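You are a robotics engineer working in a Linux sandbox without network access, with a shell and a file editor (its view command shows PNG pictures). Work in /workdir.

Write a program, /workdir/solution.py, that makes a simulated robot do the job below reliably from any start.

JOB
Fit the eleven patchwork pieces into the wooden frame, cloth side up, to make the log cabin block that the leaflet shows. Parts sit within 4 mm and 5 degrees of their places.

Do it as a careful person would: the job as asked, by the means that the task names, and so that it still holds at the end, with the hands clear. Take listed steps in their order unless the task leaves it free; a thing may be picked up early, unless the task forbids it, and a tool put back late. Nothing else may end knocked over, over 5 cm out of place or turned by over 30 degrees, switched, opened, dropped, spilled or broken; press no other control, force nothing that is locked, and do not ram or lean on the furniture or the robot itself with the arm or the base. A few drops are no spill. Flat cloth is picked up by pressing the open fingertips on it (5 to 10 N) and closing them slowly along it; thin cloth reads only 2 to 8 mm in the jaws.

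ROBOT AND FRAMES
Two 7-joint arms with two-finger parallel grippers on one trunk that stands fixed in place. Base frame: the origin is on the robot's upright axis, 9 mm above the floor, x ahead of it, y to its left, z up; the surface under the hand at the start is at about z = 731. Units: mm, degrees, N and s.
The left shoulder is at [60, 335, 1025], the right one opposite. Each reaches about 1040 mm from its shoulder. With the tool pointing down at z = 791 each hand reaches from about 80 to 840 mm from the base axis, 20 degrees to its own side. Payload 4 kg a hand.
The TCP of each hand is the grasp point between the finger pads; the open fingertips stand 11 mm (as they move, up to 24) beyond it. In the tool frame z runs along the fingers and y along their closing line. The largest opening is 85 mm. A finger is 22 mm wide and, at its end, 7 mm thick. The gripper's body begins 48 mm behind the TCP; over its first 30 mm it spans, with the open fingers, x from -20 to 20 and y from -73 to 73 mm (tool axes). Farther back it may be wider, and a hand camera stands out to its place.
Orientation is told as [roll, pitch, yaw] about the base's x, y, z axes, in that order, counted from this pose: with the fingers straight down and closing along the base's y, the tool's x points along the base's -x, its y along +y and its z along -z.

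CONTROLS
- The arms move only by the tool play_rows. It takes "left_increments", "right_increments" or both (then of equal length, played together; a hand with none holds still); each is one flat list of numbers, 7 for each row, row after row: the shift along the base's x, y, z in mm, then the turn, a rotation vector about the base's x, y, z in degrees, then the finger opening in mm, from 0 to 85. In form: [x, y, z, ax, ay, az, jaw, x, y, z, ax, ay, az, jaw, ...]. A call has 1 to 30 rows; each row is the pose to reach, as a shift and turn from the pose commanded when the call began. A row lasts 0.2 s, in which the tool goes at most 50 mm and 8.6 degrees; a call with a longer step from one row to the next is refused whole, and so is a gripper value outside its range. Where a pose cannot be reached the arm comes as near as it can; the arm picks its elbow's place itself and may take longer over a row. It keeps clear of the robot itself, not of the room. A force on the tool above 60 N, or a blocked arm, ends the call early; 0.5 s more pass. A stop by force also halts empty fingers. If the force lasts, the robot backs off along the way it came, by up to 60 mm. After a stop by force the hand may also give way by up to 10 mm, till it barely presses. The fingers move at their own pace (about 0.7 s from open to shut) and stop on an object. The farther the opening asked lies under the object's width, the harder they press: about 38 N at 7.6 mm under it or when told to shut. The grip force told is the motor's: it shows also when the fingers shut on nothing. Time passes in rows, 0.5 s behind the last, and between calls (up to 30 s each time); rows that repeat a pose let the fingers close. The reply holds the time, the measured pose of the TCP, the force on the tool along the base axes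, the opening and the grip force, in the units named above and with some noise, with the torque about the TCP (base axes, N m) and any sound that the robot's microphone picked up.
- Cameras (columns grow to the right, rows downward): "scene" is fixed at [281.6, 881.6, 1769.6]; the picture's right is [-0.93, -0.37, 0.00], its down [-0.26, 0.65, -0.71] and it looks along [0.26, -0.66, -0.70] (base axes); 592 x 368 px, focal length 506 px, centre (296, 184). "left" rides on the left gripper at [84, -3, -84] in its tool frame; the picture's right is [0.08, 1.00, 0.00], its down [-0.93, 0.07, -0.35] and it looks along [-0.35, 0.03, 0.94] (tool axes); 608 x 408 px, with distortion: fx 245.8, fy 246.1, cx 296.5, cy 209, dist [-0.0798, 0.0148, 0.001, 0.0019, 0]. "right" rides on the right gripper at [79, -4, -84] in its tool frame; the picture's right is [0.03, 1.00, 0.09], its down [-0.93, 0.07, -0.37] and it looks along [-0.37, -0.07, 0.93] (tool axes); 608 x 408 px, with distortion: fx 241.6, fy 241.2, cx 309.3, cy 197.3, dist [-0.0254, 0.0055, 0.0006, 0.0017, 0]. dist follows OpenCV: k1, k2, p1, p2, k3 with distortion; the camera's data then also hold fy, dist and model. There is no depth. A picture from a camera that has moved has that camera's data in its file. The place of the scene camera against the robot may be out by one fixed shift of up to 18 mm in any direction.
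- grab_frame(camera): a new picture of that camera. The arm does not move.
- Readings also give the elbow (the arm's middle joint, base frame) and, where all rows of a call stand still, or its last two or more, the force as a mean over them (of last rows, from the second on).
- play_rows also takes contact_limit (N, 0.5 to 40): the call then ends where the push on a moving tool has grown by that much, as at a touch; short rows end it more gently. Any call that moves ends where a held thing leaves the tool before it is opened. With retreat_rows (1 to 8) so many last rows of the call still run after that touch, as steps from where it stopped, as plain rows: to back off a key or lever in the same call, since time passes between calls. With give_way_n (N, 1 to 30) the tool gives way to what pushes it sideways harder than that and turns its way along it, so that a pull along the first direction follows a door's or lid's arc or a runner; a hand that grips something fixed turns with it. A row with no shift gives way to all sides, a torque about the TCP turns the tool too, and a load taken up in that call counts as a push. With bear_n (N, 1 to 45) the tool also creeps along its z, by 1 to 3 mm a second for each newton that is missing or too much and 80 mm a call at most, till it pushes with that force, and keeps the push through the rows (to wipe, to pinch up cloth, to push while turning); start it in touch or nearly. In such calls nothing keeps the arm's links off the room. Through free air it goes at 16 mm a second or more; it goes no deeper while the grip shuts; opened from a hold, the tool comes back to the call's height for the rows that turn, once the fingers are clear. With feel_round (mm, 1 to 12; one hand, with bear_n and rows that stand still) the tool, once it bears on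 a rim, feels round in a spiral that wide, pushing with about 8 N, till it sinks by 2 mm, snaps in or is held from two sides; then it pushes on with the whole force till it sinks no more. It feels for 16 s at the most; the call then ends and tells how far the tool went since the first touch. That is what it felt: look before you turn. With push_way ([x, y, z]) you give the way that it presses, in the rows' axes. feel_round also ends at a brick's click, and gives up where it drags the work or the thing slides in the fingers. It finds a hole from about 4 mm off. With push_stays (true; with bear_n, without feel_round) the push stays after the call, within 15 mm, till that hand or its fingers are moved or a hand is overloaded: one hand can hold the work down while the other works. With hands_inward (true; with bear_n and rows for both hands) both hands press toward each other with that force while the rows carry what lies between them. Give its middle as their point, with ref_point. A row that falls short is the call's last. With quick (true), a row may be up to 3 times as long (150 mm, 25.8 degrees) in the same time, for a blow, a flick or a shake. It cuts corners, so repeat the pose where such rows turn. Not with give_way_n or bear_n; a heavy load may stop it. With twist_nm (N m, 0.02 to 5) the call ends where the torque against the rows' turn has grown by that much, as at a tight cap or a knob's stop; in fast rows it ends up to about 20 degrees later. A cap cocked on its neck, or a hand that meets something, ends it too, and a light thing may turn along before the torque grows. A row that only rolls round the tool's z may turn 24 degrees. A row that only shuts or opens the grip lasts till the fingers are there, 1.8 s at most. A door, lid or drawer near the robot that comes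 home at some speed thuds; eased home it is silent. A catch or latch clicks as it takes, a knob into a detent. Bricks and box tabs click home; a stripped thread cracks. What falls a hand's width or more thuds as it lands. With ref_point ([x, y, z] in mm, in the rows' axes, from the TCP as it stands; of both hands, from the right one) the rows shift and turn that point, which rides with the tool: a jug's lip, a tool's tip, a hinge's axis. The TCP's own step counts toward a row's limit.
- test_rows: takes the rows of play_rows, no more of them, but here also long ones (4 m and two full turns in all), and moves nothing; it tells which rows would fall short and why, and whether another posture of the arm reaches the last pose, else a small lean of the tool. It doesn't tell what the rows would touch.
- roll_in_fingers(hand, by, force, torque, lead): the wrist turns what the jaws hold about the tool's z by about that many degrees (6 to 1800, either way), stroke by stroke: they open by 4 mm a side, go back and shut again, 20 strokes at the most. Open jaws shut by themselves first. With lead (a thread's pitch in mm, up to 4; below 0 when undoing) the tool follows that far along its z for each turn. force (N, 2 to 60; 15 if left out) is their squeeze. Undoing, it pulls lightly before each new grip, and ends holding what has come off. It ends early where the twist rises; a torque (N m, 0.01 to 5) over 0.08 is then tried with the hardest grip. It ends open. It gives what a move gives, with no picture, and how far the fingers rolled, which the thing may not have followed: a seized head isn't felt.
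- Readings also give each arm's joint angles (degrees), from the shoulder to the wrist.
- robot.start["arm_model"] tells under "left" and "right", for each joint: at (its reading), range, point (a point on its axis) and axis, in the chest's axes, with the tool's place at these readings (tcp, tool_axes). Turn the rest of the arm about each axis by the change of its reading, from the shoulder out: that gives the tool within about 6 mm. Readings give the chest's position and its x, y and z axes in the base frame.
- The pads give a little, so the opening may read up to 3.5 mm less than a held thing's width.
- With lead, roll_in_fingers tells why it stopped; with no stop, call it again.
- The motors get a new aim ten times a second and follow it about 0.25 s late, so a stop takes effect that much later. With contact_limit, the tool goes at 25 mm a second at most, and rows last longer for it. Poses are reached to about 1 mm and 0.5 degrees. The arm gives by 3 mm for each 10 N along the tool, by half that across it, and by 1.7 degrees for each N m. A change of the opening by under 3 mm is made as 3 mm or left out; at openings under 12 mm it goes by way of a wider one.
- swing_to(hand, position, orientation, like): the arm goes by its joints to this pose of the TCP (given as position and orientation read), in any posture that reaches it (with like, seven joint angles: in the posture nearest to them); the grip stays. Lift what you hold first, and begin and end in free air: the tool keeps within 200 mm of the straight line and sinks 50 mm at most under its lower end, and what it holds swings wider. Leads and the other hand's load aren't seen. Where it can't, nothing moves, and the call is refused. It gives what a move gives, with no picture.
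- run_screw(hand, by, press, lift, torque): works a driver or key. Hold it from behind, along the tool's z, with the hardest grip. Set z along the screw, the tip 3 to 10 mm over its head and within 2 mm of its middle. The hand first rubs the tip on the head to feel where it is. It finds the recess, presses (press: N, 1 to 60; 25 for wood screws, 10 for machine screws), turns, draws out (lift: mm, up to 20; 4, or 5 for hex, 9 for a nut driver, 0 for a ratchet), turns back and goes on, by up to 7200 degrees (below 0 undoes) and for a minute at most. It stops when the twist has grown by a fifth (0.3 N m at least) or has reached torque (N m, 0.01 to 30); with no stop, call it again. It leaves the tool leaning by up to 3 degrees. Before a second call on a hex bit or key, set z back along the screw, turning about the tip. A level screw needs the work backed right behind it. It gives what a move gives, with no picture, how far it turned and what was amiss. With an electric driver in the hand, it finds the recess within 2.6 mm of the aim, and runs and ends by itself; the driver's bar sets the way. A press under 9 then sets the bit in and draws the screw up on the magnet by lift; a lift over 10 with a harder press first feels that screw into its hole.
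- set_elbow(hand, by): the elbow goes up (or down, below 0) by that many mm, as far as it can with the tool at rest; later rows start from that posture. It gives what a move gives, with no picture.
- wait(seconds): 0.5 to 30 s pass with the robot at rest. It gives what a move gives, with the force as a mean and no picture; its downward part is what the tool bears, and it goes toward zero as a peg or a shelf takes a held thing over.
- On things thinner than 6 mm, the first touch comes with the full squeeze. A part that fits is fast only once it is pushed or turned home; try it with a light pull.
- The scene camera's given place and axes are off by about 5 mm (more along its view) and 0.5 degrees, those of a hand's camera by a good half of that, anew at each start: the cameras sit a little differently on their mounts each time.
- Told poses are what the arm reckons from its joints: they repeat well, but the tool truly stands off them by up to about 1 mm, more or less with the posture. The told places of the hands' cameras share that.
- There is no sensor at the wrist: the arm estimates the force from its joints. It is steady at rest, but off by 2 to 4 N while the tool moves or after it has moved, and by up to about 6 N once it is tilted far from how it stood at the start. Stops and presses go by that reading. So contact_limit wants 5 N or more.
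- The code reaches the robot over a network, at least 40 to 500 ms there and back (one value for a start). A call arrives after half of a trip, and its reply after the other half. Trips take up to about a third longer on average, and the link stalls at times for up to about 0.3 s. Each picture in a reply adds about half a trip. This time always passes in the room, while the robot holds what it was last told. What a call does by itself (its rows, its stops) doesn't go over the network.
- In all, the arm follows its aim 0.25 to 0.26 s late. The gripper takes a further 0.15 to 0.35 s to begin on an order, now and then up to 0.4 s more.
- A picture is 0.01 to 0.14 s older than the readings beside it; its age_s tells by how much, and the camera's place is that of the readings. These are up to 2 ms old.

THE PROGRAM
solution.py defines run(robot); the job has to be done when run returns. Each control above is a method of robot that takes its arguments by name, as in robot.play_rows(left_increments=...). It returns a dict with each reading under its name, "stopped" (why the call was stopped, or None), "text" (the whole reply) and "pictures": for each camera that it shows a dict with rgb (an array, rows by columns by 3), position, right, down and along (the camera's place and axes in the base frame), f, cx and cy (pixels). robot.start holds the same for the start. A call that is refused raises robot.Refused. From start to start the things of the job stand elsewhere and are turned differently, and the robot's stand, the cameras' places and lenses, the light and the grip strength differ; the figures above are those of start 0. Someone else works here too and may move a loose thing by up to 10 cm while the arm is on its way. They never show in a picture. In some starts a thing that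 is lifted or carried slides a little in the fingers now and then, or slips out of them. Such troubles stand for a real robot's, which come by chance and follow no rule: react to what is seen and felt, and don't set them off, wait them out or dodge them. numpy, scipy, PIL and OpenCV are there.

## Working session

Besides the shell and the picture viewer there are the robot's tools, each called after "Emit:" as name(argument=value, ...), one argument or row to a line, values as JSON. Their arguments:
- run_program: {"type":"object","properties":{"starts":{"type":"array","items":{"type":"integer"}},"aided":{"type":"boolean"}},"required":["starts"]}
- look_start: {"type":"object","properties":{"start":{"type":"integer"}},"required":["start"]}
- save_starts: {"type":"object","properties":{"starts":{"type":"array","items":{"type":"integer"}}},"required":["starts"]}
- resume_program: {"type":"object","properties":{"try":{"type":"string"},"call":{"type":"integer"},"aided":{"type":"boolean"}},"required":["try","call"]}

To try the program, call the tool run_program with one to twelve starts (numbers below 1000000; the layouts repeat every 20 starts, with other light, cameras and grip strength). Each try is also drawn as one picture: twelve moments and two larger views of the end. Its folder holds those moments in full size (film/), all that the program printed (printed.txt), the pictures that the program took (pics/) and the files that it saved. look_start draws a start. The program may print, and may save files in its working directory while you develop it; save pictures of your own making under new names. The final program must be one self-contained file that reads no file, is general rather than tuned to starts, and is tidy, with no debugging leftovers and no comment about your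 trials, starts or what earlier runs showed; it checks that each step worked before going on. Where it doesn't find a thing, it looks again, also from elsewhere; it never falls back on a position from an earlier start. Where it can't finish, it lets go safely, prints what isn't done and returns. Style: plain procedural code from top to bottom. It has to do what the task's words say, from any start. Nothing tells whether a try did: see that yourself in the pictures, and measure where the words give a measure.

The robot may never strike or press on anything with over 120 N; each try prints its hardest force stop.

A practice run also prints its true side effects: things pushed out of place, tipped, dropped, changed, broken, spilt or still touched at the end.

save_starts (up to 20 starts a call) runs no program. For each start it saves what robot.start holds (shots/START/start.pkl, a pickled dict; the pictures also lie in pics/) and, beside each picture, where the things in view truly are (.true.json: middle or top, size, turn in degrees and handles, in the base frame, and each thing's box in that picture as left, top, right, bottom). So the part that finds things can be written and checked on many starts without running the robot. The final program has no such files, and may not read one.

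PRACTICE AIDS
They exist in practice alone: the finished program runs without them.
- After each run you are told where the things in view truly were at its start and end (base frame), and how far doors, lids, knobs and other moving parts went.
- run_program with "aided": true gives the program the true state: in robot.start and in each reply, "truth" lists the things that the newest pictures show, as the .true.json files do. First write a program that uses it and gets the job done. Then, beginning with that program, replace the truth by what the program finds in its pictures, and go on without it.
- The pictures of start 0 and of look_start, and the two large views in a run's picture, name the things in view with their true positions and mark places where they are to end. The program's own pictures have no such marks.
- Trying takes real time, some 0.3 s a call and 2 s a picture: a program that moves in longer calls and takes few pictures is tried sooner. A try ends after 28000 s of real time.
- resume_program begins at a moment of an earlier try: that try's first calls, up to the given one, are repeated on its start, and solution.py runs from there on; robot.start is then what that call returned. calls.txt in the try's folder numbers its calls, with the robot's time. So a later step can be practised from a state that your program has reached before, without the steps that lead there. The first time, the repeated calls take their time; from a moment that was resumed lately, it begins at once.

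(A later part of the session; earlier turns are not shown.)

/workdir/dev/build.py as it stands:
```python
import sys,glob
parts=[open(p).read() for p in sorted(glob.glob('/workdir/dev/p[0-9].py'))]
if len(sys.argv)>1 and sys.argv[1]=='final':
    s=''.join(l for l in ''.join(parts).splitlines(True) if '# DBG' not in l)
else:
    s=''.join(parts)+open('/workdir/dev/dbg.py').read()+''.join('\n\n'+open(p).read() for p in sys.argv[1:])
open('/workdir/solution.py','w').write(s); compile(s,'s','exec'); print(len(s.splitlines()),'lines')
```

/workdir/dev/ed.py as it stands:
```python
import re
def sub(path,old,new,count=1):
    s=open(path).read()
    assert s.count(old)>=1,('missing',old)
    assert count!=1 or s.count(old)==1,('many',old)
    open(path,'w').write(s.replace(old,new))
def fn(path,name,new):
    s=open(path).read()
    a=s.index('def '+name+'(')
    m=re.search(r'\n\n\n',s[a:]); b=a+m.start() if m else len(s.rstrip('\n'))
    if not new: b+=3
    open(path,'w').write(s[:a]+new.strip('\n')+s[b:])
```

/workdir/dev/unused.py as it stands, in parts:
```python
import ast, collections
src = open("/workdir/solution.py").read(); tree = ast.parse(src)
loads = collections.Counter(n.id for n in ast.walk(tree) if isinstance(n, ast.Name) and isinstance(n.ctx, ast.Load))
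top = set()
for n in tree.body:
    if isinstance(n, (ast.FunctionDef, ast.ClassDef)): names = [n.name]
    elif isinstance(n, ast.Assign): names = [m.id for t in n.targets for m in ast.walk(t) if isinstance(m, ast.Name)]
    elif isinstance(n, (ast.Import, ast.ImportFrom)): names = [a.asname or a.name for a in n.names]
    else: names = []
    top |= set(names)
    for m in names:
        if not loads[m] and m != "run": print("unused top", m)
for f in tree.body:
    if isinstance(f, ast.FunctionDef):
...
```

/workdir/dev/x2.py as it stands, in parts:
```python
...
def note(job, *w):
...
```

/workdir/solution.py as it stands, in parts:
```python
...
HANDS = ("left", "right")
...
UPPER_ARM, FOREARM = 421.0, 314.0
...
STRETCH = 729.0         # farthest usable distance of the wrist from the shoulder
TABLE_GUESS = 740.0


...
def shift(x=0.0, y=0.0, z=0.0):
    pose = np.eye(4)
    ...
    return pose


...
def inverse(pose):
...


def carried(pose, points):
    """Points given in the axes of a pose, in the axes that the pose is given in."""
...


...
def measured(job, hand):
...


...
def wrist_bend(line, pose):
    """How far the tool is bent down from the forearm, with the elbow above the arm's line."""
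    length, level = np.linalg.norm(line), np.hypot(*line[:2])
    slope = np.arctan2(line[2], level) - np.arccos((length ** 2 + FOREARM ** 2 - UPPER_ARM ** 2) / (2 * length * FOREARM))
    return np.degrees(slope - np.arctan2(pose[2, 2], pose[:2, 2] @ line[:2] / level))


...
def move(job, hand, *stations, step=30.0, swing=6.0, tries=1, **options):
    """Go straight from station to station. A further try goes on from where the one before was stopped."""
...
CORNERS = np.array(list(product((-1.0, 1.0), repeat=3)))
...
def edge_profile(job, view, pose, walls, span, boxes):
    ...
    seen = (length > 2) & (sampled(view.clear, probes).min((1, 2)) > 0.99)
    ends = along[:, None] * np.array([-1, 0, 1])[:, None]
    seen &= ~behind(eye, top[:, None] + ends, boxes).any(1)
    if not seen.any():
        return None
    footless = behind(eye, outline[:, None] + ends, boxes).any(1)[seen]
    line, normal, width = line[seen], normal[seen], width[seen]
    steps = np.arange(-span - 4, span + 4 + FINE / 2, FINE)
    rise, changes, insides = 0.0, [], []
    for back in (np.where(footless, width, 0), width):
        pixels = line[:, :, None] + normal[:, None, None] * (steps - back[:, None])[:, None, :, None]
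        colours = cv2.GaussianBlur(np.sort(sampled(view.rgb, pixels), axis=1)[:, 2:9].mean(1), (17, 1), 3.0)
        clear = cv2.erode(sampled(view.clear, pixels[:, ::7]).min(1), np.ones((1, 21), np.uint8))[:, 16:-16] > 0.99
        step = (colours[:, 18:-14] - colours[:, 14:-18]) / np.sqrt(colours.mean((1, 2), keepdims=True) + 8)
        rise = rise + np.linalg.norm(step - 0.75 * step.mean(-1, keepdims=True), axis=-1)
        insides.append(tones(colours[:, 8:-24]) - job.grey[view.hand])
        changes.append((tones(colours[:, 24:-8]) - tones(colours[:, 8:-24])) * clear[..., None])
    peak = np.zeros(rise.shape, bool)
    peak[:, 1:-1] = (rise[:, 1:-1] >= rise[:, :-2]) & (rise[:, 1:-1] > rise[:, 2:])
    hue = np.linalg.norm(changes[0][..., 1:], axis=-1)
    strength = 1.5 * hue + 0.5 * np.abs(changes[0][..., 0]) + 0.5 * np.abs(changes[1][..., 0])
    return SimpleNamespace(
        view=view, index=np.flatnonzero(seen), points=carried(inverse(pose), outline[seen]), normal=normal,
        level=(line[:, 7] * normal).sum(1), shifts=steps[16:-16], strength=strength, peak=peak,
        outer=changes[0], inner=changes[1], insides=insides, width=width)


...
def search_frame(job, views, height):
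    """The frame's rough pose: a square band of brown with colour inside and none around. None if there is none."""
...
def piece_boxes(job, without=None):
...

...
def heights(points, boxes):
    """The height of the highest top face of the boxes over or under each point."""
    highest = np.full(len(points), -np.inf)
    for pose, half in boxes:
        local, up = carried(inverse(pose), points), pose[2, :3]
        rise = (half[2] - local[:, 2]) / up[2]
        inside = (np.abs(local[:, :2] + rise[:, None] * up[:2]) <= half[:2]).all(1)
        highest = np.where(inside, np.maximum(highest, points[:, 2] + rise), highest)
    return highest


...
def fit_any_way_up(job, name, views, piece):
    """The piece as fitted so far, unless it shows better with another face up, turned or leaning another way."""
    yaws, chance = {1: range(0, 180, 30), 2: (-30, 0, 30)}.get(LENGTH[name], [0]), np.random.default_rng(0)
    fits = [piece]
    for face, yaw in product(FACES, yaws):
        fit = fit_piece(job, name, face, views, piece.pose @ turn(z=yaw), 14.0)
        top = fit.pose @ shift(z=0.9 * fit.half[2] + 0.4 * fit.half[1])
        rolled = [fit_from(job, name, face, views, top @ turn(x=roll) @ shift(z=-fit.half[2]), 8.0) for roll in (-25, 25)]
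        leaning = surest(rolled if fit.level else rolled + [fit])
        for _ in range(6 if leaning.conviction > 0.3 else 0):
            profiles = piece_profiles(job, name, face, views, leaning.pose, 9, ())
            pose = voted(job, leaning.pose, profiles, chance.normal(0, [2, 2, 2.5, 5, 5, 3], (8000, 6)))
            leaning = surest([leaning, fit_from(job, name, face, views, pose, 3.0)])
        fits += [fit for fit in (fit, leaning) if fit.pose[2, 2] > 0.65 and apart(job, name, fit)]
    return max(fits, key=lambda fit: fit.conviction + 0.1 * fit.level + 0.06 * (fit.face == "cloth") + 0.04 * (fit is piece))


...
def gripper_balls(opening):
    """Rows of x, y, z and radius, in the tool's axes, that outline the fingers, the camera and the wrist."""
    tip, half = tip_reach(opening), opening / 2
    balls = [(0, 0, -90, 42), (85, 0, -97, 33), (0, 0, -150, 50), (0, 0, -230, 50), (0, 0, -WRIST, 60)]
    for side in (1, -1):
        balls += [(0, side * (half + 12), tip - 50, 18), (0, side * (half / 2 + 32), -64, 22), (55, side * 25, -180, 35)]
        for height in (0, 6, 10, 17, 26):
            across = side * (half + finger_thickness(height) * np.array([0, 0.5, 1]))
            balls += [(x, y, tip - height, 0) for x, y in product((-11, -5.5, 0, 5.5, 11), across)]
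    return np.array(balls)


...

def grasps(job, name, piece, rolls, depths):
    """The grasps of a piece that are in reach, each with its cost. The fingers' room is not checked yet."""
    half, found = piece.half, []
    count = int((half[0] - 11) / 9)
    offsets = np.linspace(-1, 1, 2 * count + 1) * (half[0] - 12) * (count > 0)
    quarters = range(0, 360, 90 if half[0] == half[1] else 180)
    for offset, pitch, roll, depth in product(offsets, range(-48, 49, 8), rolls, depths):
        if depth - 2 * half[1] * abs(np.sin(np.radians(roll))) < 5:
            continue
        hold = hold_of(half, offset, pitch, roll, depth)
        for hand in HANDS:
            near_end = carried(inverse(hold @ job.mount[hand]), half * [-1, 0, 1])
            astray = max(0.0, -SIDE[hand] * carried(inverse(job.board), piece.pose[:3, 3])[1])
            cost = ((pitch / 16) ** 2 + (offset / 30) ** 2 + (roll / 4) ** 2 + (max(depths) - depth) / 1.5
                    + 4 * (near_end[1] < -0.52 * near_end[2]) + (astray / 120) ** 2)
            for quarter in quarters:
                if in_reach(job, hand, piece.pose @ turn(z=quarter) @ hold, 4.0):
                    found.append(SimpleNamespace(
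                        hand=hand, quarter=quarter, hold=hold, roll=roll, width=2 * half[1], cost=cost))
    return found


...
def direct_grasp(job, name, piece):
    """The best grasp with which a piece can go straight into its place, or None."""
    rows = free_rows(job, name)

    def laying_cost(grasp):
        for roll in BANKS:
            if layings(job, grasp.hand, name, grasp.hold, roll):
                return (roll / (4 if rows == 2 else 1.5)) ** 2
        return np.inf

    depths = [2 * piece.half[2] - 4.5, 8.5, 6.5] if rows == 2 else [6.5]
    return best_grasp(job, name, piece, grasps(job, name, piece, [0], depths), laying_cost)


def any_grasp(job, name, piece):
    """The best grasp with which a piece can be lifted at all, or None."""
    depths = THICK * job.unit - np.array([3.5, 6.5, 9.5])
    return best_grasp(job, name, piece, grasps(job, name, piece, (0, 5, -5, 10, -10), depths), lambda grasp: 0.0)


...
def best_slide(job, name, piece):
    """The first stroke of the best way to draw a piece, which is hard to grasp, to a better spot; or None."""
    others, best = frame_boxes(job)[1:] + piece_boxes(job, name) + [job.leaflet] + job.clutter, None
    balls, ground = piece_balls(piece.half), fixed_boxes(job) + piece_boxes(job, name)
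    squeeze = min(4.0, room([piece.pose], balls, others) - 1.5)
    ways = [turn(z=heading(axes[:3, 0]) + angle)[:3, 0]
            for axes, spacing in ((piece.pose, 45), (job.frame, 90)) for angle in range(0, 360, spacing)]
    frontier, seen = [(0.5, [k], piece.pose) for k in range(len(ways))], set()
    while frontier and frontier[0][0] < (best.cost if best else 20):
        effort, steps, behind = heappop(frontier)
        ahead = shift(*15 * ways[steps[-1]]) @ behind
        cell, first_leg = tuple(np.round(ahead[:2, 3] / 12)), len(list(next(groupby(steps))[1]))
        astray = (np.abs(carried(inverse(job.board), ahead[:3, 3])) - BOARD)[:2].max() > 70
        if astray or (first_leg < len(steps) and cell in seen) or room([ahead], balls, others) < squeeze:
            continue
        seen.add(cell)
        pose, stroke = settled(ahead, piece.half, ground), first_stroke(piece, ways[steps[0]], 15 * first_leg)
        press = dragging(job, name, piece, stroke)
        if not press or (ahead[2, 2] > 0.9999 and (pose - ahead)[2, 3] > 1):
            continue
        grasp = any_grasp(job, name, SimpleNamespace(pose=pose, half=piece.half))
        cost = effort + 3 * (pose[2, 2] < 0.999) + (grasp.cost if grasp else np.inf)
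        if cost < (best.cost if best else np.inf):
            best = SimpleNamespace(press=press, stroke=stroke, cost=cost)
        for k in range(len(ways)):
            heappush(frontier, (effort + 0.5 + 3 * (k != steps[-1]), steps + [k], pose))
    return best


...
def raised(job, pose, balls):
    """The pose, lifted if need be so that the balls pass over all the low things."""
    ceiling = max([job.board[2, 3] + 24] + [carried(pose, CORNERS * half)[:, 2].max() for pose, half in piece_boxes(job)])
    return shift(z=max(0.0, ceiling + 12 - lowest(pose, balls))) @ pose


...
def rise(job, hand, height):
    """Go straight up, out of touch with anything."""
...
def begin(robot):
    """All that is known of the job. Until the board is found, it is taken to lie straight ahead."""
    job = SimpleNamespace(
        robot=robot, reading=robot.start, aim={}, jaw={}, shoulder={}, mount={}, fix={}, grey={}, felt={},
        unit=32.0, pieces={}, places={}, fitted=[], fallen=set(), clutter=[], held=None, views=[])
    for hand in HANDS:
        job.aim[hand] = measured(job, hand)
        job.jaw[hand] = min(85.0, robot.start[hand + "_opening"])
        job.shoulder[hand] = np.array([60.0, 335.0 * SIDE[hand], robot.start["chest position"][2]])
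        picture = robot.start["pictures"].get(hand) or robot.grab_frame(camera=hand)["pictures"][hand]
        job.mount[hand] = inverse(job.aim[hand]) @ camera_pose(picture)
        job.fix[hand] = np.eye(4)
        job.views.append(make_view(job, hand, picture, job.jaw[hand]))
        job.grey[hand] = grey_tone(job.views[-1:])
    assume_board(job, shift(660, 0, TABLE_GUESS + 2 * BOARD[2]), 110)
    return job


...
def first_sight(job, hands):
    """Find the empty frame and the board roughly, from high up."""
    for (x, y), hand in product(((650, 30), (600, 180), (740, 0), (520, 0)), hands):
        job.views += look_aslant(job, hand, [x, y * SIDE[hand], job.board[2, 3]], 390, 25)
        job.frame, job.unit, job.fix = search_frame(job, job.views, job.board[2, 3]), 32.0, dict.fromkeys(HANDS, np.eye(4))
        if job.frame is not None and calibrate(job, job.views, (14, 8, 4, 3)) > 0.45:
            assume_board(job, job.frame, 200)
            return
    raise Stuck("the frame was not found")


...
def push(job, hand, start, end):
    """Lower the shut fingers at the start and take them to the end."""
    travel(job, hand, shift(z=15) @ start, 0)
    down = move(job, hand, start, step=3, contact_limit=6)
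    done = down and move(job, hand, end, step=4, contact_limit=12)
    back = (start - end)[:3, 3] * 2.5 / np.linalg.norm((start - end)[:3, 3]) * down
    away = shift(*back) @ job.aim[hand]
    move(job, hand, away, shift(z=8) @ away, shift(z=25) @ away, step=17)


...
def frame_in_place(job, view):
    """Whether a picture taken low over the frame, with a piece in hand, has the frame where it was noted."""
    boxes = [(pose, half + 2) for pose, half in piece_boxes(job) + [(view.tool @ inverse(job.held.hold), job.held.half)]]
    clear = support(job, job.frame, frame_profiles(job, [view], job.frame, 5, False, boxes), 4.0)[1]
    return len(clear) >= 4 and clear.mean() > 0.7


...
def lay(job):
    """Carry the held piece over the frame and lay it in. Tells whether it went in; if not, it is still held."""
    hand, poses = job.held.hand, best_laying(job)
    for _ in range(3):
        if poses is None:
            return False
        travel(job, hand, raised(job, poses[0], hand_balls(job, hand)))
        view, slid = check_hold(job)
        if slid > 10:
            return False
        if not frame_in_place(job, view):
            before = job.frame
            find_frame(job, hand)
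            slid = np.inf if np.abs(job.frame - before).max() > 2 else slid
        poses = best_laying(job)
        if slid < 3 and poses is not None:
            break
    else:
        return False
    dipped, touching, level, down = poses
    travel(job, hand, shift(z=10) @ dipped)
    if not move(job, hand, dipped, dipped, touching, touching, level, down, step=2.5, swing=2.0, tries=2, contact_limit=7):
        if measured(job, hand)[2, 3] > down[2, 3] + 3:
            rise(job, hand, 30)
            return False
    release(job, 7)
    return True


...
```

View /workdir/dev/v.png

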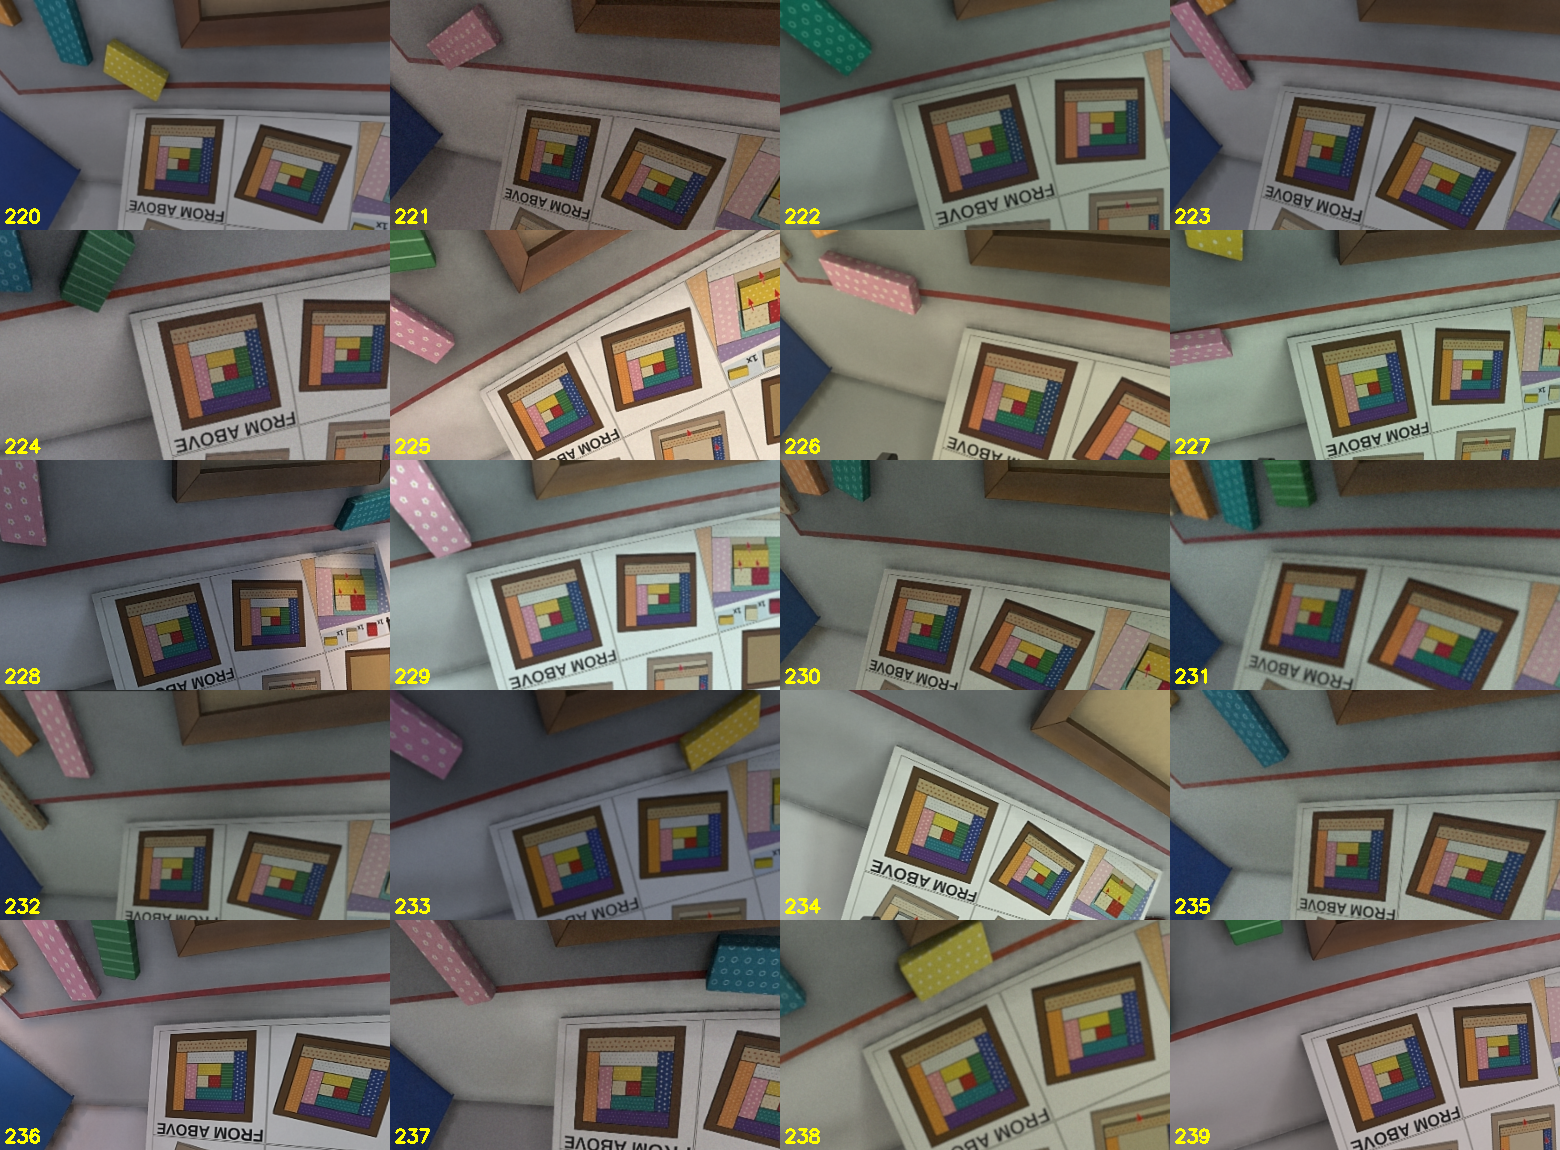

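```bash
cd /workdir && cat > dev/e.py <<'EOF'
from ed import *
import glob
def anysub(old, new):
    hits = [p for p in sorted(glob.glob('/workdir/dev/p[0-9].py')) if old in open(p).read()]
    assert len(hits) == 1, (old, hits)
    sub(hits[0], old, new)
anysub("""    slope = np.arctan2(line[2], level) - np.arccos((length ** 2 + FOREARM ** 2 - UPPER_ARM ** 2) / (2 * length * FOREARM))
""", """    at_wrist = np.arccos((length ** 2 + FOREARM ** 2 - UPPER_ARM ** 2) / (2 * length * FOREARM))
    slope = np.arctan2(line[2], level) - at_wrist
""")
anysub("""shift(z=-fit.half[2]), 8.0) for roll in (-25, 25)]""", """shift(z=-fit.half[2]), 8.0)
                  for roll in (-25, 25)]""")
anysub("""    return max(fits, key=lambda fit: fit.conviction + 0.1 * fit.level + 0.06 * (fit.face == "cloth") + 0.04 * (fit is piece))""",
"""    return max(fits, key=lambda fit: (fit.conviction + 0.1 * fit.level + 0.06 * (fit.face == "cloth")
                                      + 0.04 * (fit is piece)))""")
anysub("""(0, side * (half / 2 + 32), -64, 22), (55, side * 25, -180, 35)]""", """(0, side * (half / 2 + 32), -64, 22),
                  (55, side * 25, -180, 35)]""")
anysub("""    ceiling = max([job.board[2, 3] + 24] + [carried(pose, CORNERS * half)[:, 2].max() for pose, half in piece_boxes(job)])
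""", """    tops = [carried(box, CORNERS * half)[:, 2].max() for box, half in piece_boxes(job)]
    ceiling = max([job.board[2, 3] + 24] + tops)
""")
anysub("""        job.frame, job.unit, job.fix = search_frame(job, job.views, job.board[2, 3]), 32.0, dict.fromkeys(HANDS, np.eye(4))
""", """        job.frame = search_frame(job, job.views, job.board[2, 3])
        job.unit, job.fix = UNIT_GUESS, dict.fromkeys(HANDS, np.eye(4))
""")
anysub("unit=32.0, pieces={}", "unit=UNIT_GUESS, pieces={}")
anysub("TABLE_GUESS = 740.0\n", """TABLE_GUESS = 740.0     # the table's height, until it has been measured
UNIT_GUESS = 32.0       # the same for a piece's width
""")
anysub("""    boxes = [(pose, half + 2) for pose, half in piece_boxes(job) + [(view.tool @ inverse(job.held.hold), job.held.half)]]
""", """    load = (view.tool @ inverse(job.held.hold), job.held.half)
    boxes = [(pose, half + 2) for pose, half in piece_boxes(job) + [load]]
""")
anysub("""    if not move(job, hand, dipped, dipped, touching, touching, level, down, step=2.5, swing=2.0, tries=2, contact_limit=7):
""", """    stations = [dipped, dipped, touching, touching, level, down]
    if not move(job, hand, *stations, step=2.5, swing=2.0, tries=2, contact_limit=7):
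""")
anysub("""    done = down and move(job, hand, end, step=4, contact_limit=12)
    note(job, 'push stopped', down, (measured(job, hand) - (end if down else start))[:3, 3]) if not done else None  # DBG
""", """    if down:
        move(job, hand, end, step=4, contact_limit=12)
""")
anysub("def grasps(job, name, piece, rolls, depths):", "def grasps(job, piece, rolls, depths):")
anysub("grasps(job, name, piece, [0], depths)", "grasps(job, piece, [0], depths)")
anysub("grasps(job, name, piece, (0, 5, -5, 10, -10), depths)", "grasps(job, piece, (0, 5, -5, 10, -10), depths)")
anysub("""        effort, steps, behind = heappop(frontier)
        ahead = shift(*15 * ways[steps[-1]]) @ behind
""", """        effort, steps, reached = heappop(frontier)
        ahead = shift(*15 * ways[steps[-1]]) @ reached
""")
anysub("""        rise = (half[2] - local[:, 2]) / up[2]
        inside = (np.abs(local[:, :2] + rise[:, None] * up[:2]) <= half[:2]).all(1)
        highest = np.where(inside, np.maximum(highest, points[:, 2] + rise), highest)
""", """        above = (half[2] - local[:, 2]) / up[2]
        inside = (np.abs(local[:, :2] + above[:, None] * up[:2]) <= half[:2]).all(1)
        highest = np.where(inside, np.maximum(highest, points[:, 2] + above), highest)
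""")
anysub("    rise, changes, insides = 0.0, [], []", "    jump, changes, insides = 0.0, [], []")
anysub("        rise = rise + np.linalg.norm(step", "        jump = jump + np.linalg.norm(step")
anysub("""    peak = np.zeros(rise.shape, bool)
    peak[:, 1:-1] = (rise[:, 1:-1] >= rise[:, :-2]) & (rise[:, 1:-1] > rise[:, 2:])
""", """    peak = np.zeros(jump.shape, bool)
    peak[:, 1:-1] = (jump[:, 1:-1] >= jump[:, :-2]) & (jump[:, 1:-1] > jump[:, 2:])
""")
EOF
python3 dev/e.py && python3 dev/build.py final && python3 dev/unused.py; awk 'length>120{print FNR": "$0}' solution.py; grep -n "[^_]grasps(" solution.py; diff dev/final_v1.py solution.py | grep -c '^[<>]'; python3 -c "import solution" && echo ok
```

```text
2043 lines
1127:def grasps(job, piece, rolls, depths):
1193:    return best_grasp(job, name, piece, grasps(job, piece, [0], depths), laying_cost)
1199:    return best_grasp(job, name, piece, grasps(job, piece, (0, 5, -5, 10, -10), depths), lambda grasp: 0.0)
56
ok
```

Emit:
run_program(
  starts=[4102,5223,6344,7467,8590,9611,10733,11855,12977,14098,15200,16326],
)

```text
start 4102: the program ran to its end; ended at 824 s after 361 calls; force stops 0; side effects: none; picture: runs/033_start4102/film.png
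truly, at the start (base frame, mm): red patchwork square middle [532.0, -344.0, 757.0], turned -137.0 degrees; cream patchwork square middle [587.0, 37.0, 757.0], turned -129.0 degrees; yellow patchwork strip middle [670.0, -285.0, 757.0], turned 22.0 degrees; green patchwork strip middle [720.0, 176.0, 757.0], turned -23.0 degrees; teal patchwork strip middle [765.0, -314.0, 757.0], turned -164.0 degrees; pink patchwork strip middle [839.0, 121.0, 757.0], turned -151.0 degrees; white patchwork strip middle [544.0, -251.0, 757.0], turned 49.0 degrees; blue patchwork strip middle [881.0, 249.0, 757.0], turned -85.0 degrees; purple patchwork strip middle [692.0, -382.0, 757.0], turned 1.0 degrees; orange patchwork strip middle [722.0, 225.0, 757.0], turned 161.0 degrees; beige patchwork strip middle [759.0, -483.0, 756.0], turned 26.0 degrees; wooden block frame middle [718.0, -84.0, 756.0], turned -100.0 degrees; red-edged project board middle [718.0, -84.0, 744.0], turned -100.0 degrees; pattern binder middle [828.0, -627.0, 911.0], turned -91.0 degrees
truly, at the end (base frame, mm): red patchwork square middle [734.0, -74.0, 762.0], turned -100.0 degrees; cream patchwork square middle [727.0, -105.0, 762.0], turned -11.0 degrees; yellow patchwork strip middle [699.0, -83.0, 762.0], turned 79.0 degrees; green patchwork strip middle [724.0, -38.0, 762.0], turned -11.0 degrees; teal patchwork strip middle [766.0, -80.0, 762.0], turned -101.0 degrees; pink patchwork strip middle [722.0, -136.0, 762.0], turned 169.0 degrees; white patchwork strip middle [669.0, -75.0, 762.0], turned 79.0 degrees; blue patchwork strip middle [730.0, -7.0, 762.0], turned -11.0 degrees; purple patchwork strip middle [797.0, -85.0, 762.0], turned -101.0 degrees; orange patchwork strip middle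 [716.0, -166.0, 762.0], turned 169.0 degrees; beige patchwork strip middle [638.0, -70.0, 762.0], turned 79.0 degrees; pattern binder middle [828.0, -627.0, 911.0], turned -91.0 degrees
All eleven pieces are fitted.

start 5223: the program ran to its end; ended at 604 s after 328 calls; force stops 0; side effects: none; picture: runs/033_start5223/film.png
truly, at the start (base frame, mm): red patchwork square middle [520.0, 150.0, 763.0], turned 178.0 degrees; cream patchwork square middle [504.0, -145.0, 763.0], turned -108.0 degrees; yellow patchwork strip middle [792.0, 335.0, 760.0], turned 108.0 degrees; green patchwork strip middle [678.0, -166.0, 763.0], turned -137.0 degrees; teal patchwork strip middle [765.0, 172.0, 763.0], turned 102.0 degrees; pink patchwork strip middle [777.0, -294.0, 763.0], turned 8.0 degrees; white patchwork strip middle [622.0, 244.0, 763.0], turned 45.0 degrees; blue patchwork strip middle [548.0, -238.0, 763.0], turned -173.0 degrees; purple patchwork strip middle [600.0, 359.0, 763.0], turned 5.0 degrees; orange patchwork strip middle [658.0, -273.0, 763.0], turned 14.0 degrees; beige patchwork strip middle [643.0, -340.0, 763.0], turned -176.0 degrees; wooden block frame middle [625.0, 3.0, 762.0], turned -89.0 degrees; red-edged project board middle [625.0, 3.0, 750.0], turned -89.0 degrees; log cabin leaflet middle [918.0, -22.0, 878.0], turned -89.0 degrees
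truly, at the end (base frame, mm): red patchwork square middle [639.0, 21.0, 768.0], turned -178.0 degrees; cream patchwork square middle [641.0, -12.0, 768.0], turned 2.0 degrees; yellow patchwork strip middle [607.0, 5.0, 768.0], turned 91.0 degrees; green patchwork strip middle [622.0, 53.0, 768.0], turned 1.0 degrees; teal patchwork strip middle [673.0, 20.0, 768.0], turned 91.0 degrees; pink patchwork strip middle [641.0, -45.0, 768.0], turned 1.0 degrees; white patchwork strip middle [576.0, 2.0, 768.0], turned 91.0 degrees; blue patchwork strip middle [624.0, 85.0, 768.0], turned -179.0 degrees; purple patchwork strip middle [706.0, 21.0, 768.0], turned -89.0 degrees; orange patchwork strip middle [642.0, -77.0, 768.0], turned 1.0 degrees; beige patchwork strip middle [544.0, 2.0, 768.0], turned -89.0 degrees; orange thread reel middle [395.0, 725.0, 764.0], turned -89.0 degrees; pattern binder middle [859.0, -506.0, 910.0], turned -88.0 degrees; case middle [603.0, 753.0, 773.0], turned -89.0 degrees
All eleven pieces are fitted.

start 6344: the program ran to its end; ended at 849 s after 400 calls; force stops 0; side effects: none; picture: runs/033_start6344/film.png
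truly, at the start (base frame, mm): red patchwork square middle [545.0, 296.0, 748.0], turned 126.0 degrees; cream patchwork square middle [556.0, -39.0, 746.0], turned -120.0 degrees; yellow patchwork strip middle [730.0, 429.0, 748.0], turned -63.0 degrees; green patchwork strip middle [862.0, -36.0, 748.0], turned 147.0 degrees; teal patchwork strip middle [826.0, -91.0, 748.0], turned -6.0 degrees; pink patchwork strip middle [754.0, 289.0, 748.0], turned 38.0 degrees; white patchwork strip middle [632.0, -169.0, 748.0], turned 87.0 degrees; blue patchwork strip middle [711.0, 350.0, 748.0], turned -175.0 degrees; purple patchwork strip middle [764.0, -149.0, 748.0], turned -4.0 degrees; orange patchwork strip middle [731.0, 504.0, 747.0], turned -2.0 degrees; beige patchwork strip middle [779.0, -268.0, 747.0], turned -153.0 degrees; wooden block frame middle [710.0, 113.0, 747.0], turned -82.0 degrees; red-edged project board middle [710.0, 113.0, 736.0], turned -82.0 degrees
truly, at the end (base frame, mm): red patchwork square middle [722.0, 130.0, 753.0], turned 98.0 degrees; cream patchwork square middle [726.0, 97.0, 753.0], turned 8.0 degrees; yellow patchwork strip middle [693.0, 110.0, 753.0], turned -82.0 degrees; green patchwork strip middle [704.0, 158.0, 753.0], turned 8.0 degrees; teal patchwork strip middle [753.0, 132.0, 753.0], turned 98.0 degrees; pink patchwork strip middle [730.0, 67.0, 753.0], turned 8.0 degrees; white patchwork strip middle [663.0, 105.0, 753.0], turned 98.0 degrees; blue patchwork strip middle [700.0, 187.0, 753.0], turned -172.0 degrees; purple patchwork strip middle [783.0, 137.0, 753.0], turned -82.0 degrees; orange patchwork strip middle [734.0, 38.0, 753.0], turned -172.0 degrees; beige patchwork strip middle [634.0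, 101.0, 753.0], turned -82.0 degrees
All eleven pieces are fitted.

start 7467: the program ran to its end; ended at 807 s after 411 calls; force stops 0; side effects: none; picture: runs/033_start7467/film.png
truly, at the start (base frame, mm): red patchwork square middle [510.0, 118.0, 762.0], turned 34.0 degrees; cream patchwork square middle [526.0, 288.0, 762.0], turned -104.0 degrees; yellow patchwork strip middle [741.0, -116.0, 762.0], turned -22.0 degrees; green patchwork strip middle [813.0, 379.0, 762.0], turned 4.0 degrees; teal patchwork strip middle [728.0, 217.0, 762.0], turned -172.0 degrees; pink patchwork strip middle [848.0, -204.0, 759.0], turned 86.0 degrees; white patchwork strip middle [646.0, 353.0, 762.0], turned 4.0 degrees; blue patchwork strip middle [538.0, -179.0, 762.0], turned 90.0 degrees; purple patchwork strip middle [697.0, -194.0, 762.0], turned -37.0 degrees; orange patchwork strip middle [825.0, 459.0, 758.0], turned 151.0 degrees; beige patchwork strip middle [654.0, -325.0, 760.0], turned 163.0 degrees; orange thread reel middle [450.0, 840.0, 764.0], turned -72.0 degrees; case middle [669.0, 832.0, 772.0], turned -65.0 degrees; wooden block frame middle [669.0, 68.0, 761.0], turned -89.0 degrees; red-edged project board middle [669.0, 68.0, 749.0], turned -89.0 degrees
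truly, at the end (base frame, mm): red patchwork square middle [680.0, 83.0, 767.0], turned 1.0 degrees; cream patchwork square middle [681.0, 51.0, 767.0], turned -179.0 degrees; yellow patchwork strip middle [649.0, 67.0, 767.0], turned 91.0 degrees; green patchwork strip middle [667.0, 116.0, 767.0], turned 1.0 degrees; teal patchwork strip middle [715.0, 83.0, 767.0], turned 91.0 degrees; pink patchwork strip middle [681.0, 20.0, 767.0], turned -179.0 degrees; white patchwork strip middle [618.0, 67.0, 767.0], turned -89.0 degrees; blue patchwork strip middle [665.0, 148.0, 767.0], turned 1.0 degrees; purple patchwork strip middle [746.0, 85.0, 767.0], turned 91.0 degrees; orange patchwork strip middle [682.0, -11.0, 767.0], turned 1.0 degrees; beige patchwork strip middle [587.0, 68.0, 767.0], turned 91.0 degrees; orange thread reel middle [450.0, 840.0, 764.0], turned -72.0 degrees; pattern binder middle [910.0, -428.0, 914.0], turned -85.0 degrees; case middle [669.0, 832.0, 772.0], turned -65.0 degrees
All eleven pieces are fitted.

start 8590: the program ran to its end; ended at 715 s after 352 calls; force stops 0; side effects: none; picture: runs/033_start8590/film.png
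truly, at the start (base frame, mm): red patchwork square middle [551.0, 214.0, 750.0], turned -150.0 degrees; cream patchwork square middle [476.0, -146.0, 745.0], turned 84.0 degrees; yellow patchwork strip middle [686.0, 388.0, 745.0], turned 10.0 degrees; green patchwork strip middle [622.0, -190.0, 750.0], turned 49.0 degrees; teal patchwork strip middle [726.0, -233.0, 750.0], turned -25.0 degrees; pink patchwork strip middle [781.0, 173.0, 750.0], turned 134.0 degrees; white patchwork strip middle [663.0, 238.0, 750.0], turned -116.0 degrees; blue patchwork strip middle [561.0, -258.0, 750.0], turned -70.0 degrees; purple patchwork strip middle [613.0, 303.0, 750.0], turned -91.0 degrees; orange patchwork strip middle [694.0, -300.0, 750.0], turned 177.0 degrees; beige patchwork strip middle [702.0, -357.0, 750.0], turned -6.0 degrees; wooden block frame middle [648.0, -11.0, 749.0], turned -88.0 degrees; red-edged project board middle [648.0, -11.0, 738.0], turned -88.0 degrees
truly, at the end (base frame, mm): red patchwork square middle [661.0, 4.0, 754.0], turned -177.0 degrees; cream patchwork square middle [664.0, -26.0, 754.0], turned 94.0 degrees; yellow patchwork strip middle [632.0, -12.0, 754.0], turned -87.0 degrees; green patchwork strip middle [646.0, 34.0, 754.0], turned -177.0 degrees; teal patchwork strip middle [692.0, 5.0, 754.0], turned -87.0 degrees; pink patchwork strip middle [666.0, -57.0, 754.0], turned -177.0 degrees; white patchwork strip middle [603.0, -14.0, 754.0], turned -87.0 degrees; blue patchwork strip middle [644.0, 64.0, 754.0], turned 3.0 degrees; purple patchwork strip middle [723.0, 8.0, 754.0], turned -87.0 degrees; orange patchwork strip middle [667.0, -86.0, 754.0], turned -177.0 degrees; beige patchwork strip middle [573.0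, -15.0, 754.0], turned 93.0 degrees; orange thread reel middle [404.0, 706.0, 751.0], turned -88.0 degrees; case middle [611.0, 738.0, 759.0], turned -88.0 degrees; pattern binder middle [887.0, -536.0, 903.0], turned -95.0 degrees
All eleven pieces are fitted.

start 9611: the program ran to its end; ended at 676 s after 374 calls; force stops 0; side effects: none; picture: runs/033_start9611/film.png
truly, at the start (base frame, mm): red patchwork square middle [489.0, 81.0, 757.0], turned 82.0 degrees; cream patchwork square middle [534.0, -228.0, 757.0], turned -89.0 degrees; yellow patchwork strip middle [797.0, 205.0, 756.0], turned 127.0 degrees; green patchwork strip middle [731.0, -240.0, 757.0], turned -5.0 degrees; teal patchwork strip middle [733.0, -299.0, 757.0], turned -21.0 degrees; pink patchwork strip middle [607.0, 95.0, 757.0], turned -170.0 degrees; white patchwork strip middle [631.0, 328.0, 754.0], turned -64.0 degrees; blue patchwork strip middle [512.0, -324.0, 757.0], turned 133.0 degrees; purple patchwork strip middle [577.0, 238.0, 757.0], turned 159.0 degrees; orange patchwork strip middle [684.0, -350.0, 757.0], turned -14.0 degrees; beige patchwork strip middle [660.0, -424.0, 757.0], turned -178.0 degrees; wooden block frame middle [633.0, -75.0, 756.0], turned -89.0 degrees; red-edged project board middle [633.0, -75.0, 744.0], turned -89.0 degrees
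truly, at the end (base frame, mm): red patchwork square middle [650.0, -56.0, 762.0], turned 92.0 degrees; cream patchwork square middle [651.0, -92.0, 762.0], turned 1.0 degrees; yellow patchwork strip middle [616.0, -73.0, 762.0], turned 91.0 degrees; green patchwork strip middle [632.0, -21.0, 762.0], turned 1.0 degrees; teal patchwork strip middle [686.0, -56.0, 762.0], turned -89.0 degrees; pink patchwork strip middle [652.0, -125.0, 762.0], turned -179.0 degrees; white patchwork strip middle [583.0, -75.0, 762.0], turned -89.0 degrees; blue patchwork strip middle [633.0, 13.0, 762.0], turned -179.0 degrees; purple patchwork strip middle [721.0, -54.0, 762.0], turned -89.0 degrees; orange patchwork strip middle [654.0, -159.0, 762.0], turned 1.0 degrees; beige patchwork strip middle [549.0, -75.0, 762.0], turned -89.0 degrees; case middle [609.0, 675.0, 765.0], turned -89.0 degrees; pattern binder middle [889.0, -610.0, 891.0], turned -89.0 degrees; tomato pincushion middle [905.0, 333.0, 760.0]
Trouble: the yellow piece slipped out of the fingers
All eleven pieces are fitted.

start 10733: the program ran to its end; ended at 615 s after 340 calls; force stops 0; side effects: none; picture: runs/033_start10733/film.png
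truly, at the start (base frame, mm): red patchwork square middle [552.0, 252.0, 753.0], turned -23.0 degrees; cream patchwork square middle [511.0, -57.0, 753.0], turned -178.0 degrees; yellow patchwork strip middle [825.0, 31.0, 753.0], turned -63.0 degrees; green patchwork strip middle [747.0, 304.0, 753.0], turned 6.0 degrees; teal patchwork strip middle [782.0, 189.0, 753.0], turned 82.0 degrees; pink patchwork strip middle [747.0, -231.0, 753.0], turned -148.0 degrees; white patchwork strip middle [678.0, 221.0, 753.0], turned 2.0 degrees; blue patchwork strip middle [509.0, -260.0, 753.0], turned 34.0 degrees; purple patchwork strip middle [689.0, 343.0, 753.0], turned -173.0 degrees; orange patchwork strip middle [689.0, -307.0, 753.0], turned 137.0 degrees; beige patchwork strip middle [650.0, -381.0, 753.0], turned 128.0 degrees; wooden block frame middle [664.0, -12.0, 752.0], turned -88.0 degrees; red-edged project board middle [664.0, -12.0, 740.0], turned -88.0 degrees
truly, at the end (base frame, mm): red patchwork square middle [678.0, 5.0, 758.0], turned 3.0 degrees; cream patchwork square middle [679.0, -30.0, 758.0], turned -177.0 degrees; yellow patchwork strip middle [646.0, -14.0, 758.0], turned -87.0 degrees; green patchwork strip middle [663.0, 36.0, 758.0], turned 3.0 degrees; teal patchwork strip middle [713.0, 4.0, 758.0], turned 93.0 degrees; pink patchwork strip middle [683.0, -62.0, 758.0], turned 3.0 degrees; white patchwork strip middle [614.0, -16.0, 758.0], turned -87.0 degrees; blue patchwork strip middle [659.0, 68.0, 758.0], turned -177.0 degrees; purple patchwork strip middle [745.0, 7.0, 758.0], turned -87.0 degrees; orange patchwork strip middle [683.0, -94.0, 758.0], turned -177.0 degrees; beige patchwork strip middle [582.0, -17.0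, 758.0], turned 93.0 degrees; pattern binder middle [909.0, -539.0, 903.0], turned -90.0 degrees
All eleven pieces are fitted.

start 11855: the program ran to its end; ended at 726 s after 342 calls; force stops 0; side effects: none; picture: runs/033_start11855/film.png
truly, at the start (base frame, mm): red patchwork square middle [482.0, 230.0, 765.0], turned 137.0 degrees; cream patchwork square middle [477.0, -86.0, 756.0], turned -83.0 degrees; yellow patchwork strip middle [643.0, 170.0, 765.0], turned 171.0 degrees; green patchwork strip middle [557.0, 360.0, 765.0], turned -170.0 degrees; teal patchwork strip middle [756.0, -180.0, 765.0], turned -165.0 degrees; pink patchwork strip middle [799.0, 133.0, 765.0], turned -96.0 degrees; white patchwork strip middle [728.0, 376.0, 765.0], turned -149.0 degrees; blue patchwork strip middle [605.0, -188.0, 765.0], turned 153.0 degrees; purple patchwork strip middle [696.0, 271.0, 765.0], turned 138.0 degrees; orange patchwork strip middle [673.0, -277.0, 765.0], turned 14.0 degrees; beige patchwork strip middle [716.0, -355.0, 765.0], turned 169.0 degrees; wooden block frame middle [651.0, 13.0, 764.0], turned -86.0 degrees; red-edged project board middle [651.0, 13.0, 753.0], turned -86.0 degrees
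truly, at the end (base frame, mm): red patchwork square middle [663.0, 28.0, 770.0], turned 94.0 degrees; cream patchwork square middle [666.0, -3.0, 770.0], turned -86.0 degrees; yellow patchwork strip middle [633.0, 10.0, 770.0], turned 94.0 degrees; green patchwork strip middle [648.0, 60.0, 770.0], turned -176.0 degrees; teal patchwork strip middle [696.0, 31.0, 770.0], turned -86.0 degrees; pink patchwork strip middle [668.0, -34.0, 770.0], turned -176.0 degrees; white patchwork strip middle [603.0, 8.0, 770.0], turned -86.0 degrees; blue patchwork strip middle [643.0, 91.0, 770.0], turned -176.0 degrees; purple patchwork strip middle [727.0, 34.0, 770.0], turned 94.0 degrees; orange patchwork strip middle [671.0, -64.0, 770.0], turned 4.0 degrees; beige patchwork strip middle [572.0, 7.0, 770.0], turned -86.0 degrees; orange thread reel middle [374.0, 695.0, 767.0], turned -47.0 degrees; case middle [577.0, 814.0, 774.0], turned -71.0 degrees; pattern binder middle [933.0, -509.0, 920.0], turned -86.0 degrees
All eleven pieces are fitted.

start 12977: the program ran to its end; ended at 732 s after 371 calls; force stops 0; side effects: none; picture: runs/033_start12977/film.png
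truly, at the start (base frame, mm): red patchwork square middle [571.0, 116.0, 751.0], turned -48.0 degrees; cream patchwork square middle [532.0, 10.0, 751.0], turned 27.0 degrees; yellow patchwork strip middle [708.0, 311.0, 751.0], turned 6.0 degrees; green patchwork strip middle [665.0, -280.0, 751.0], turned -91.0 degrees; teal patchwork strip middle [836.0, -38.0, 751.0], turned -100.0 degrees; pink patchwork strip middle [777.0, -295.0, 751.0], turned -178.0 degrees; white patchwork strip middle [669.0, 158.0, 751.0], turned 178.0 degrees; blue patchwork strip middle [496.0, -265.0, 749.0], turned 91.0 degrees; purple patchwork strip middle [673.0, -355.0, 751.0], turned 166.0 degrees; orange patchwork strip middle [751.0, 245.0, 751.0], turned -170.0 degrees; beige patchwork strip middle [642.0, -434.0, 751.0], turned -174.0 degrees; wooden block frame middle [681.0, -64.0, 750.0], turned -94.0 degrees; red-edged project board middle [681.0, -64.0, 738.0], turned -94.0 degrees
truly, at the end (base frame, mm): red patchwork square middle [701.0, -50.0, 757.0], turned -95.0 degrees; cream patchwork square middle [697.0, -84.0, 757.0], turned -4.0 degrees; yellow patchwork strip middle [664.0, -62.0, 757.0], turned 86.0 degrees; green patchwork strip middle [686.0, -13.0, 757.0], turned -4.0 degrees; teal patchwork strip middle [735.0, -50.0, 757.0], turned -94.0 degrees; pink patchwork strip middle [696.0, -117.0, 757.0], turned 176.0 degrees; white patchwork strip middle [631.0, -60.0, 757.0], turned 86.0 degrees; blue patchwork strip middle [689.0, 20.0, 757.0], turned 176.0 degrees; purple patchwork strip middle [768.0, -54.0, 757.0], turned 86.0 degrees; orange patchwork strip middle [692.0, -150.0, 757.0], turned 176.0 degrees; beige patchwork strip middle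 [598.0, -58.0, 757.0], turned -94.0 degrees; pattern binder middle [890.0, -562.0, 895.0], turned -93.0 degrees
All eleven pieces are fitted.

start 14098: the program ran to its end; ended at 1079 s after 449 calls; force stops 0; side effects: none; picture: runs/033_start14098/film.png
truly, at the start (base frame, mm): red patchwork square middle [548.0, -180.0, 751.0], turned 128.0 degrees; cream patchwork square middle [540.0, 302.0, 751.0], turned -84.0 degrees; yellow patchwork strip middle [834.0, -105.0, 751.0], turned -80.0 degrees; green patchwork strip middle [780.0, 330.0, 751.0], turned -100.0 degrees; teal patchwork strip middle [777.0, -229.0, 751.0], turned -178.0 degrees; pink patchwork strip middle [667.0, 136.0, 751.0], turned 36.0 degrees; white patchwork strip middle [669.0, 207.0, 751.0], turned 23.0 degrees; blue patchwork strip middle [562.0, -276.0, 751.0], turned -12.0 degrees; purple patchwork strip middle [610.0, 324.0, 751.0], turned 133.0 degrees; orange patchwork strip middle [742.0, -306.0, 751.0], turned -176.0 degrees; beige patchwork strip middle [736.0, -358.0, 751.0], turned -172.0 degrees; wooden block frame middle [684.0, -22.0, 750.0], turned -84.0 degrees; red-edged project board middle [684.0, -22.0, 738.0], turned -84.0 degrees
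truly, at the end (base frame, mm): red patchwork square middle [697.0, -2.0, 756.0], turned -175.0 degrees; cream patchwork square middle [699.0, -35.0, 756.0], turned -174.0 degrees; yellow patchwork strip middle [666.0, -20.0, 756.0], turned -84.0 degrees; green patchwork strip middle [678.0, 31.0, 756.0], turned -174.0 degrees; teal patchwork strip middle [731.0, 2.0, 756.0], turned -85.0 degrees; pink patchwork strip middle [704.0, -66.0, 756.0], turned 6.0 degrees; white patchwork strip middle [634.0, -24.0, 756.0], turned 96.0 degrees; blue patchwork strip middle [674.0, 63.0, 756.0], turned 6.0 degrees; purple patchwork strip middle [763.0, 6.0, 756.0], turned -85.0 degrees; orange patchwork strip middle [707.0, -98.0, 756.0], turned -174.0 degrees; beige patchwork strip middle [601.0, -26.0, 756.0], turned -84.0 degrees; orange thread reel middle [398.0, 679.0, 751.0], turned -84.0 degrees; case middle [602.0, 724.0, 758.0], turned -84.0 degrees
Trouble: the beige piece slipped out of the fingers
Trouble: the blue piece slipped out of the fingers
Trouble: the green piece slipped out of the fingers
All eleven pieces are fitted.

start 15200: the program ran to its end; ended at 648 s after 336 calls; force stops 0; side effects: none; picture: runs/033_start15200/film.png
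truly, at the start (base frame, mm): red patchwork square middle [557.0, 61.0, 748.0], turned 172.0 degrees; cream patchwork square middle [521.0, -110.0, 748.0], turned -38.0 degrees; yellow patchwork strip middle [805.0, -247.0, 748.0], turned -133.0 degrees; green patchwork strip middle [873.0, 243.0, 748.0], turned -72.0 degrees; teal patchwork strip middle [736.0, -294.0, 748.0], turned 160.0 degrees; pink patchwork strip middle [702.0, 116.0, 748.0], turned 179.0 degrees; white patchwork strip middle [733.0, 179.0, 748.0], turned -179.0 degrees; blue patchwork strip middle [578.0, -220.0, 748.0], turned 147.0 degrees; purple patchwork strip middle [772.0, 309.0, 748.0], turned 112.0 degrees; orange patchwork strip middle [660.0, -333.0, 748.0], turned -23.0 degrees; beige patchwork strip middle [644.0, -407.0, 748.0], turned 151.0 degrees; orange thread reel middle [555.0, 686.0, 749.0], turned -97.0 degrees; wooden block frame middle [687.0, -59.0, 747.0], turned -97.0 degrees; red-edged project board middle [687.0, -59.0, 736.0], turned -97.0 degrees
truly, at the end (base frame, mm): red patchwork square middle [704.0, -43.0, 753.0], turned -6.0 degrees; cream patchwork square middle [702.0, -75.0, 753.0], turned 84.0 degrees; yellow patchwork strip middle [671.0, -55.0, 753.0], turned -96.0 degrees; green patchwork strip middle [692.0, -8.0, 753.0], turned -6.0 degrees; teal patchwork strip middle [738.0, -47.0, 753.0], turned -96.0 degrees; pink patchwork strip middle [698.0, -107.0, 753.0], turned 174.0 degrees; white patchwork strip middle [639.0, -51.0, 753.0], turned 84.0 degrees; blue patchwork strip middle [696.0, 24.0, 753.0], turned 174.0 degrees; purple patchwork strip middle [770.0, -49.0, 753.0], turned 84.0 degrees; orange patchwork strip middle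 [695.0, -139.0, 753.0], turned -6.0 degrees; beige patchwork strip middle [607.0, -48.0, 753.0], turned 84.0 degrees; pattern binder middle [865.0, -563.0, 900.0], turned -78.0 degrees; case middle [764.0, 687.0, 757.0], turned -97.0 degrees
All eleven pieces are fitted.

start 16326: the program ran to its end; ended at 808 s after 402 calls; force stops 0; side effects: none; picture: runs/033_start16326/film.png
truly, at the start (base frame, mm): red patchwork square middle [539.0, 159.0, 751.0], turned -39.0 degrees; cream patchwork square middle [541.0, 101.0, 751.0], turned -80.0 degrees; yellow patchwork strip middle [812.0, 254.0, 751.0], turned 157.0 degrees; green patchwork strip middle [624.0, -251.0, 751.0], turned -132.0 degrees; teal patchwork strip middle [682.0, 110.0, 751.0], turned -159.0 degrees; pink patchwork strip middle [804.0, -308.0, 751.0], turned 75.0 degrees; white patchwork strip middle [549.0, -282.0, 751.0], turned -96.0 degrees; blue patchwork strip middle [701.0, 172.0, 751.0], turned -4.0 degrees; purple patchwork strip middle [629.0, 234.0, 751.0], turned -10.0 degrees; orange patchwork strip middle [674.0, -330.0, 751.0], turned 8.0 degrees; beige patchwork strip middle [679.0, -421.0, 751.0], turned 175.0 degrees; wooden block frame middle [668.0, -59.0, 749.0], turned -93.0 degrees; red-edged project board middle [668.0, -59.0, 738.0], turned -93.0 degrees
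truly, at the end (base frame, mm): red patchwork square middle [684.0, -45.0, 756.0], turned 177.0 degrees; cream patchwork square middle [683.0, -78.0, 756.0], turned 177.0 degrees; yellow patchwork strip middle [650.0, -59.0, 756.0], turned 87.0 degrees; green patchwork strip middle [670.0, -8.0, 756.0], turned -3.0 degrees; teal patchwork strip middle [720.0, -45.0, 756.0], turned 86.0 degrees; pink patchwork strip middle [681.0, -111.0, 756.0], turned -3.0 degrees; white patchwork strip middle [617.0, -55.0, 756.0], turned -93.0 degrees; blue patchwork strip middle [674.0, 25.0, 756.0], turned -3.0 degrees; purple patchwork strip middle [753.0, -47.0, 756.0], turned 87.0 degrees; orange patchwork strip middle [680.0, -144.0, 756.0], turned -3.0 degrees; beige patchwork strip middle [584.0, -55.0, 756.0], turned -93.0 degrees; pattern binder middle [864.0, -624.0, 896.0], turned -96.0 degrees
Trouble: the purple piece slipped out of the fingers
Trouble: the purple piece slipped out of the fingers
All eleven pieces are fitted.
```

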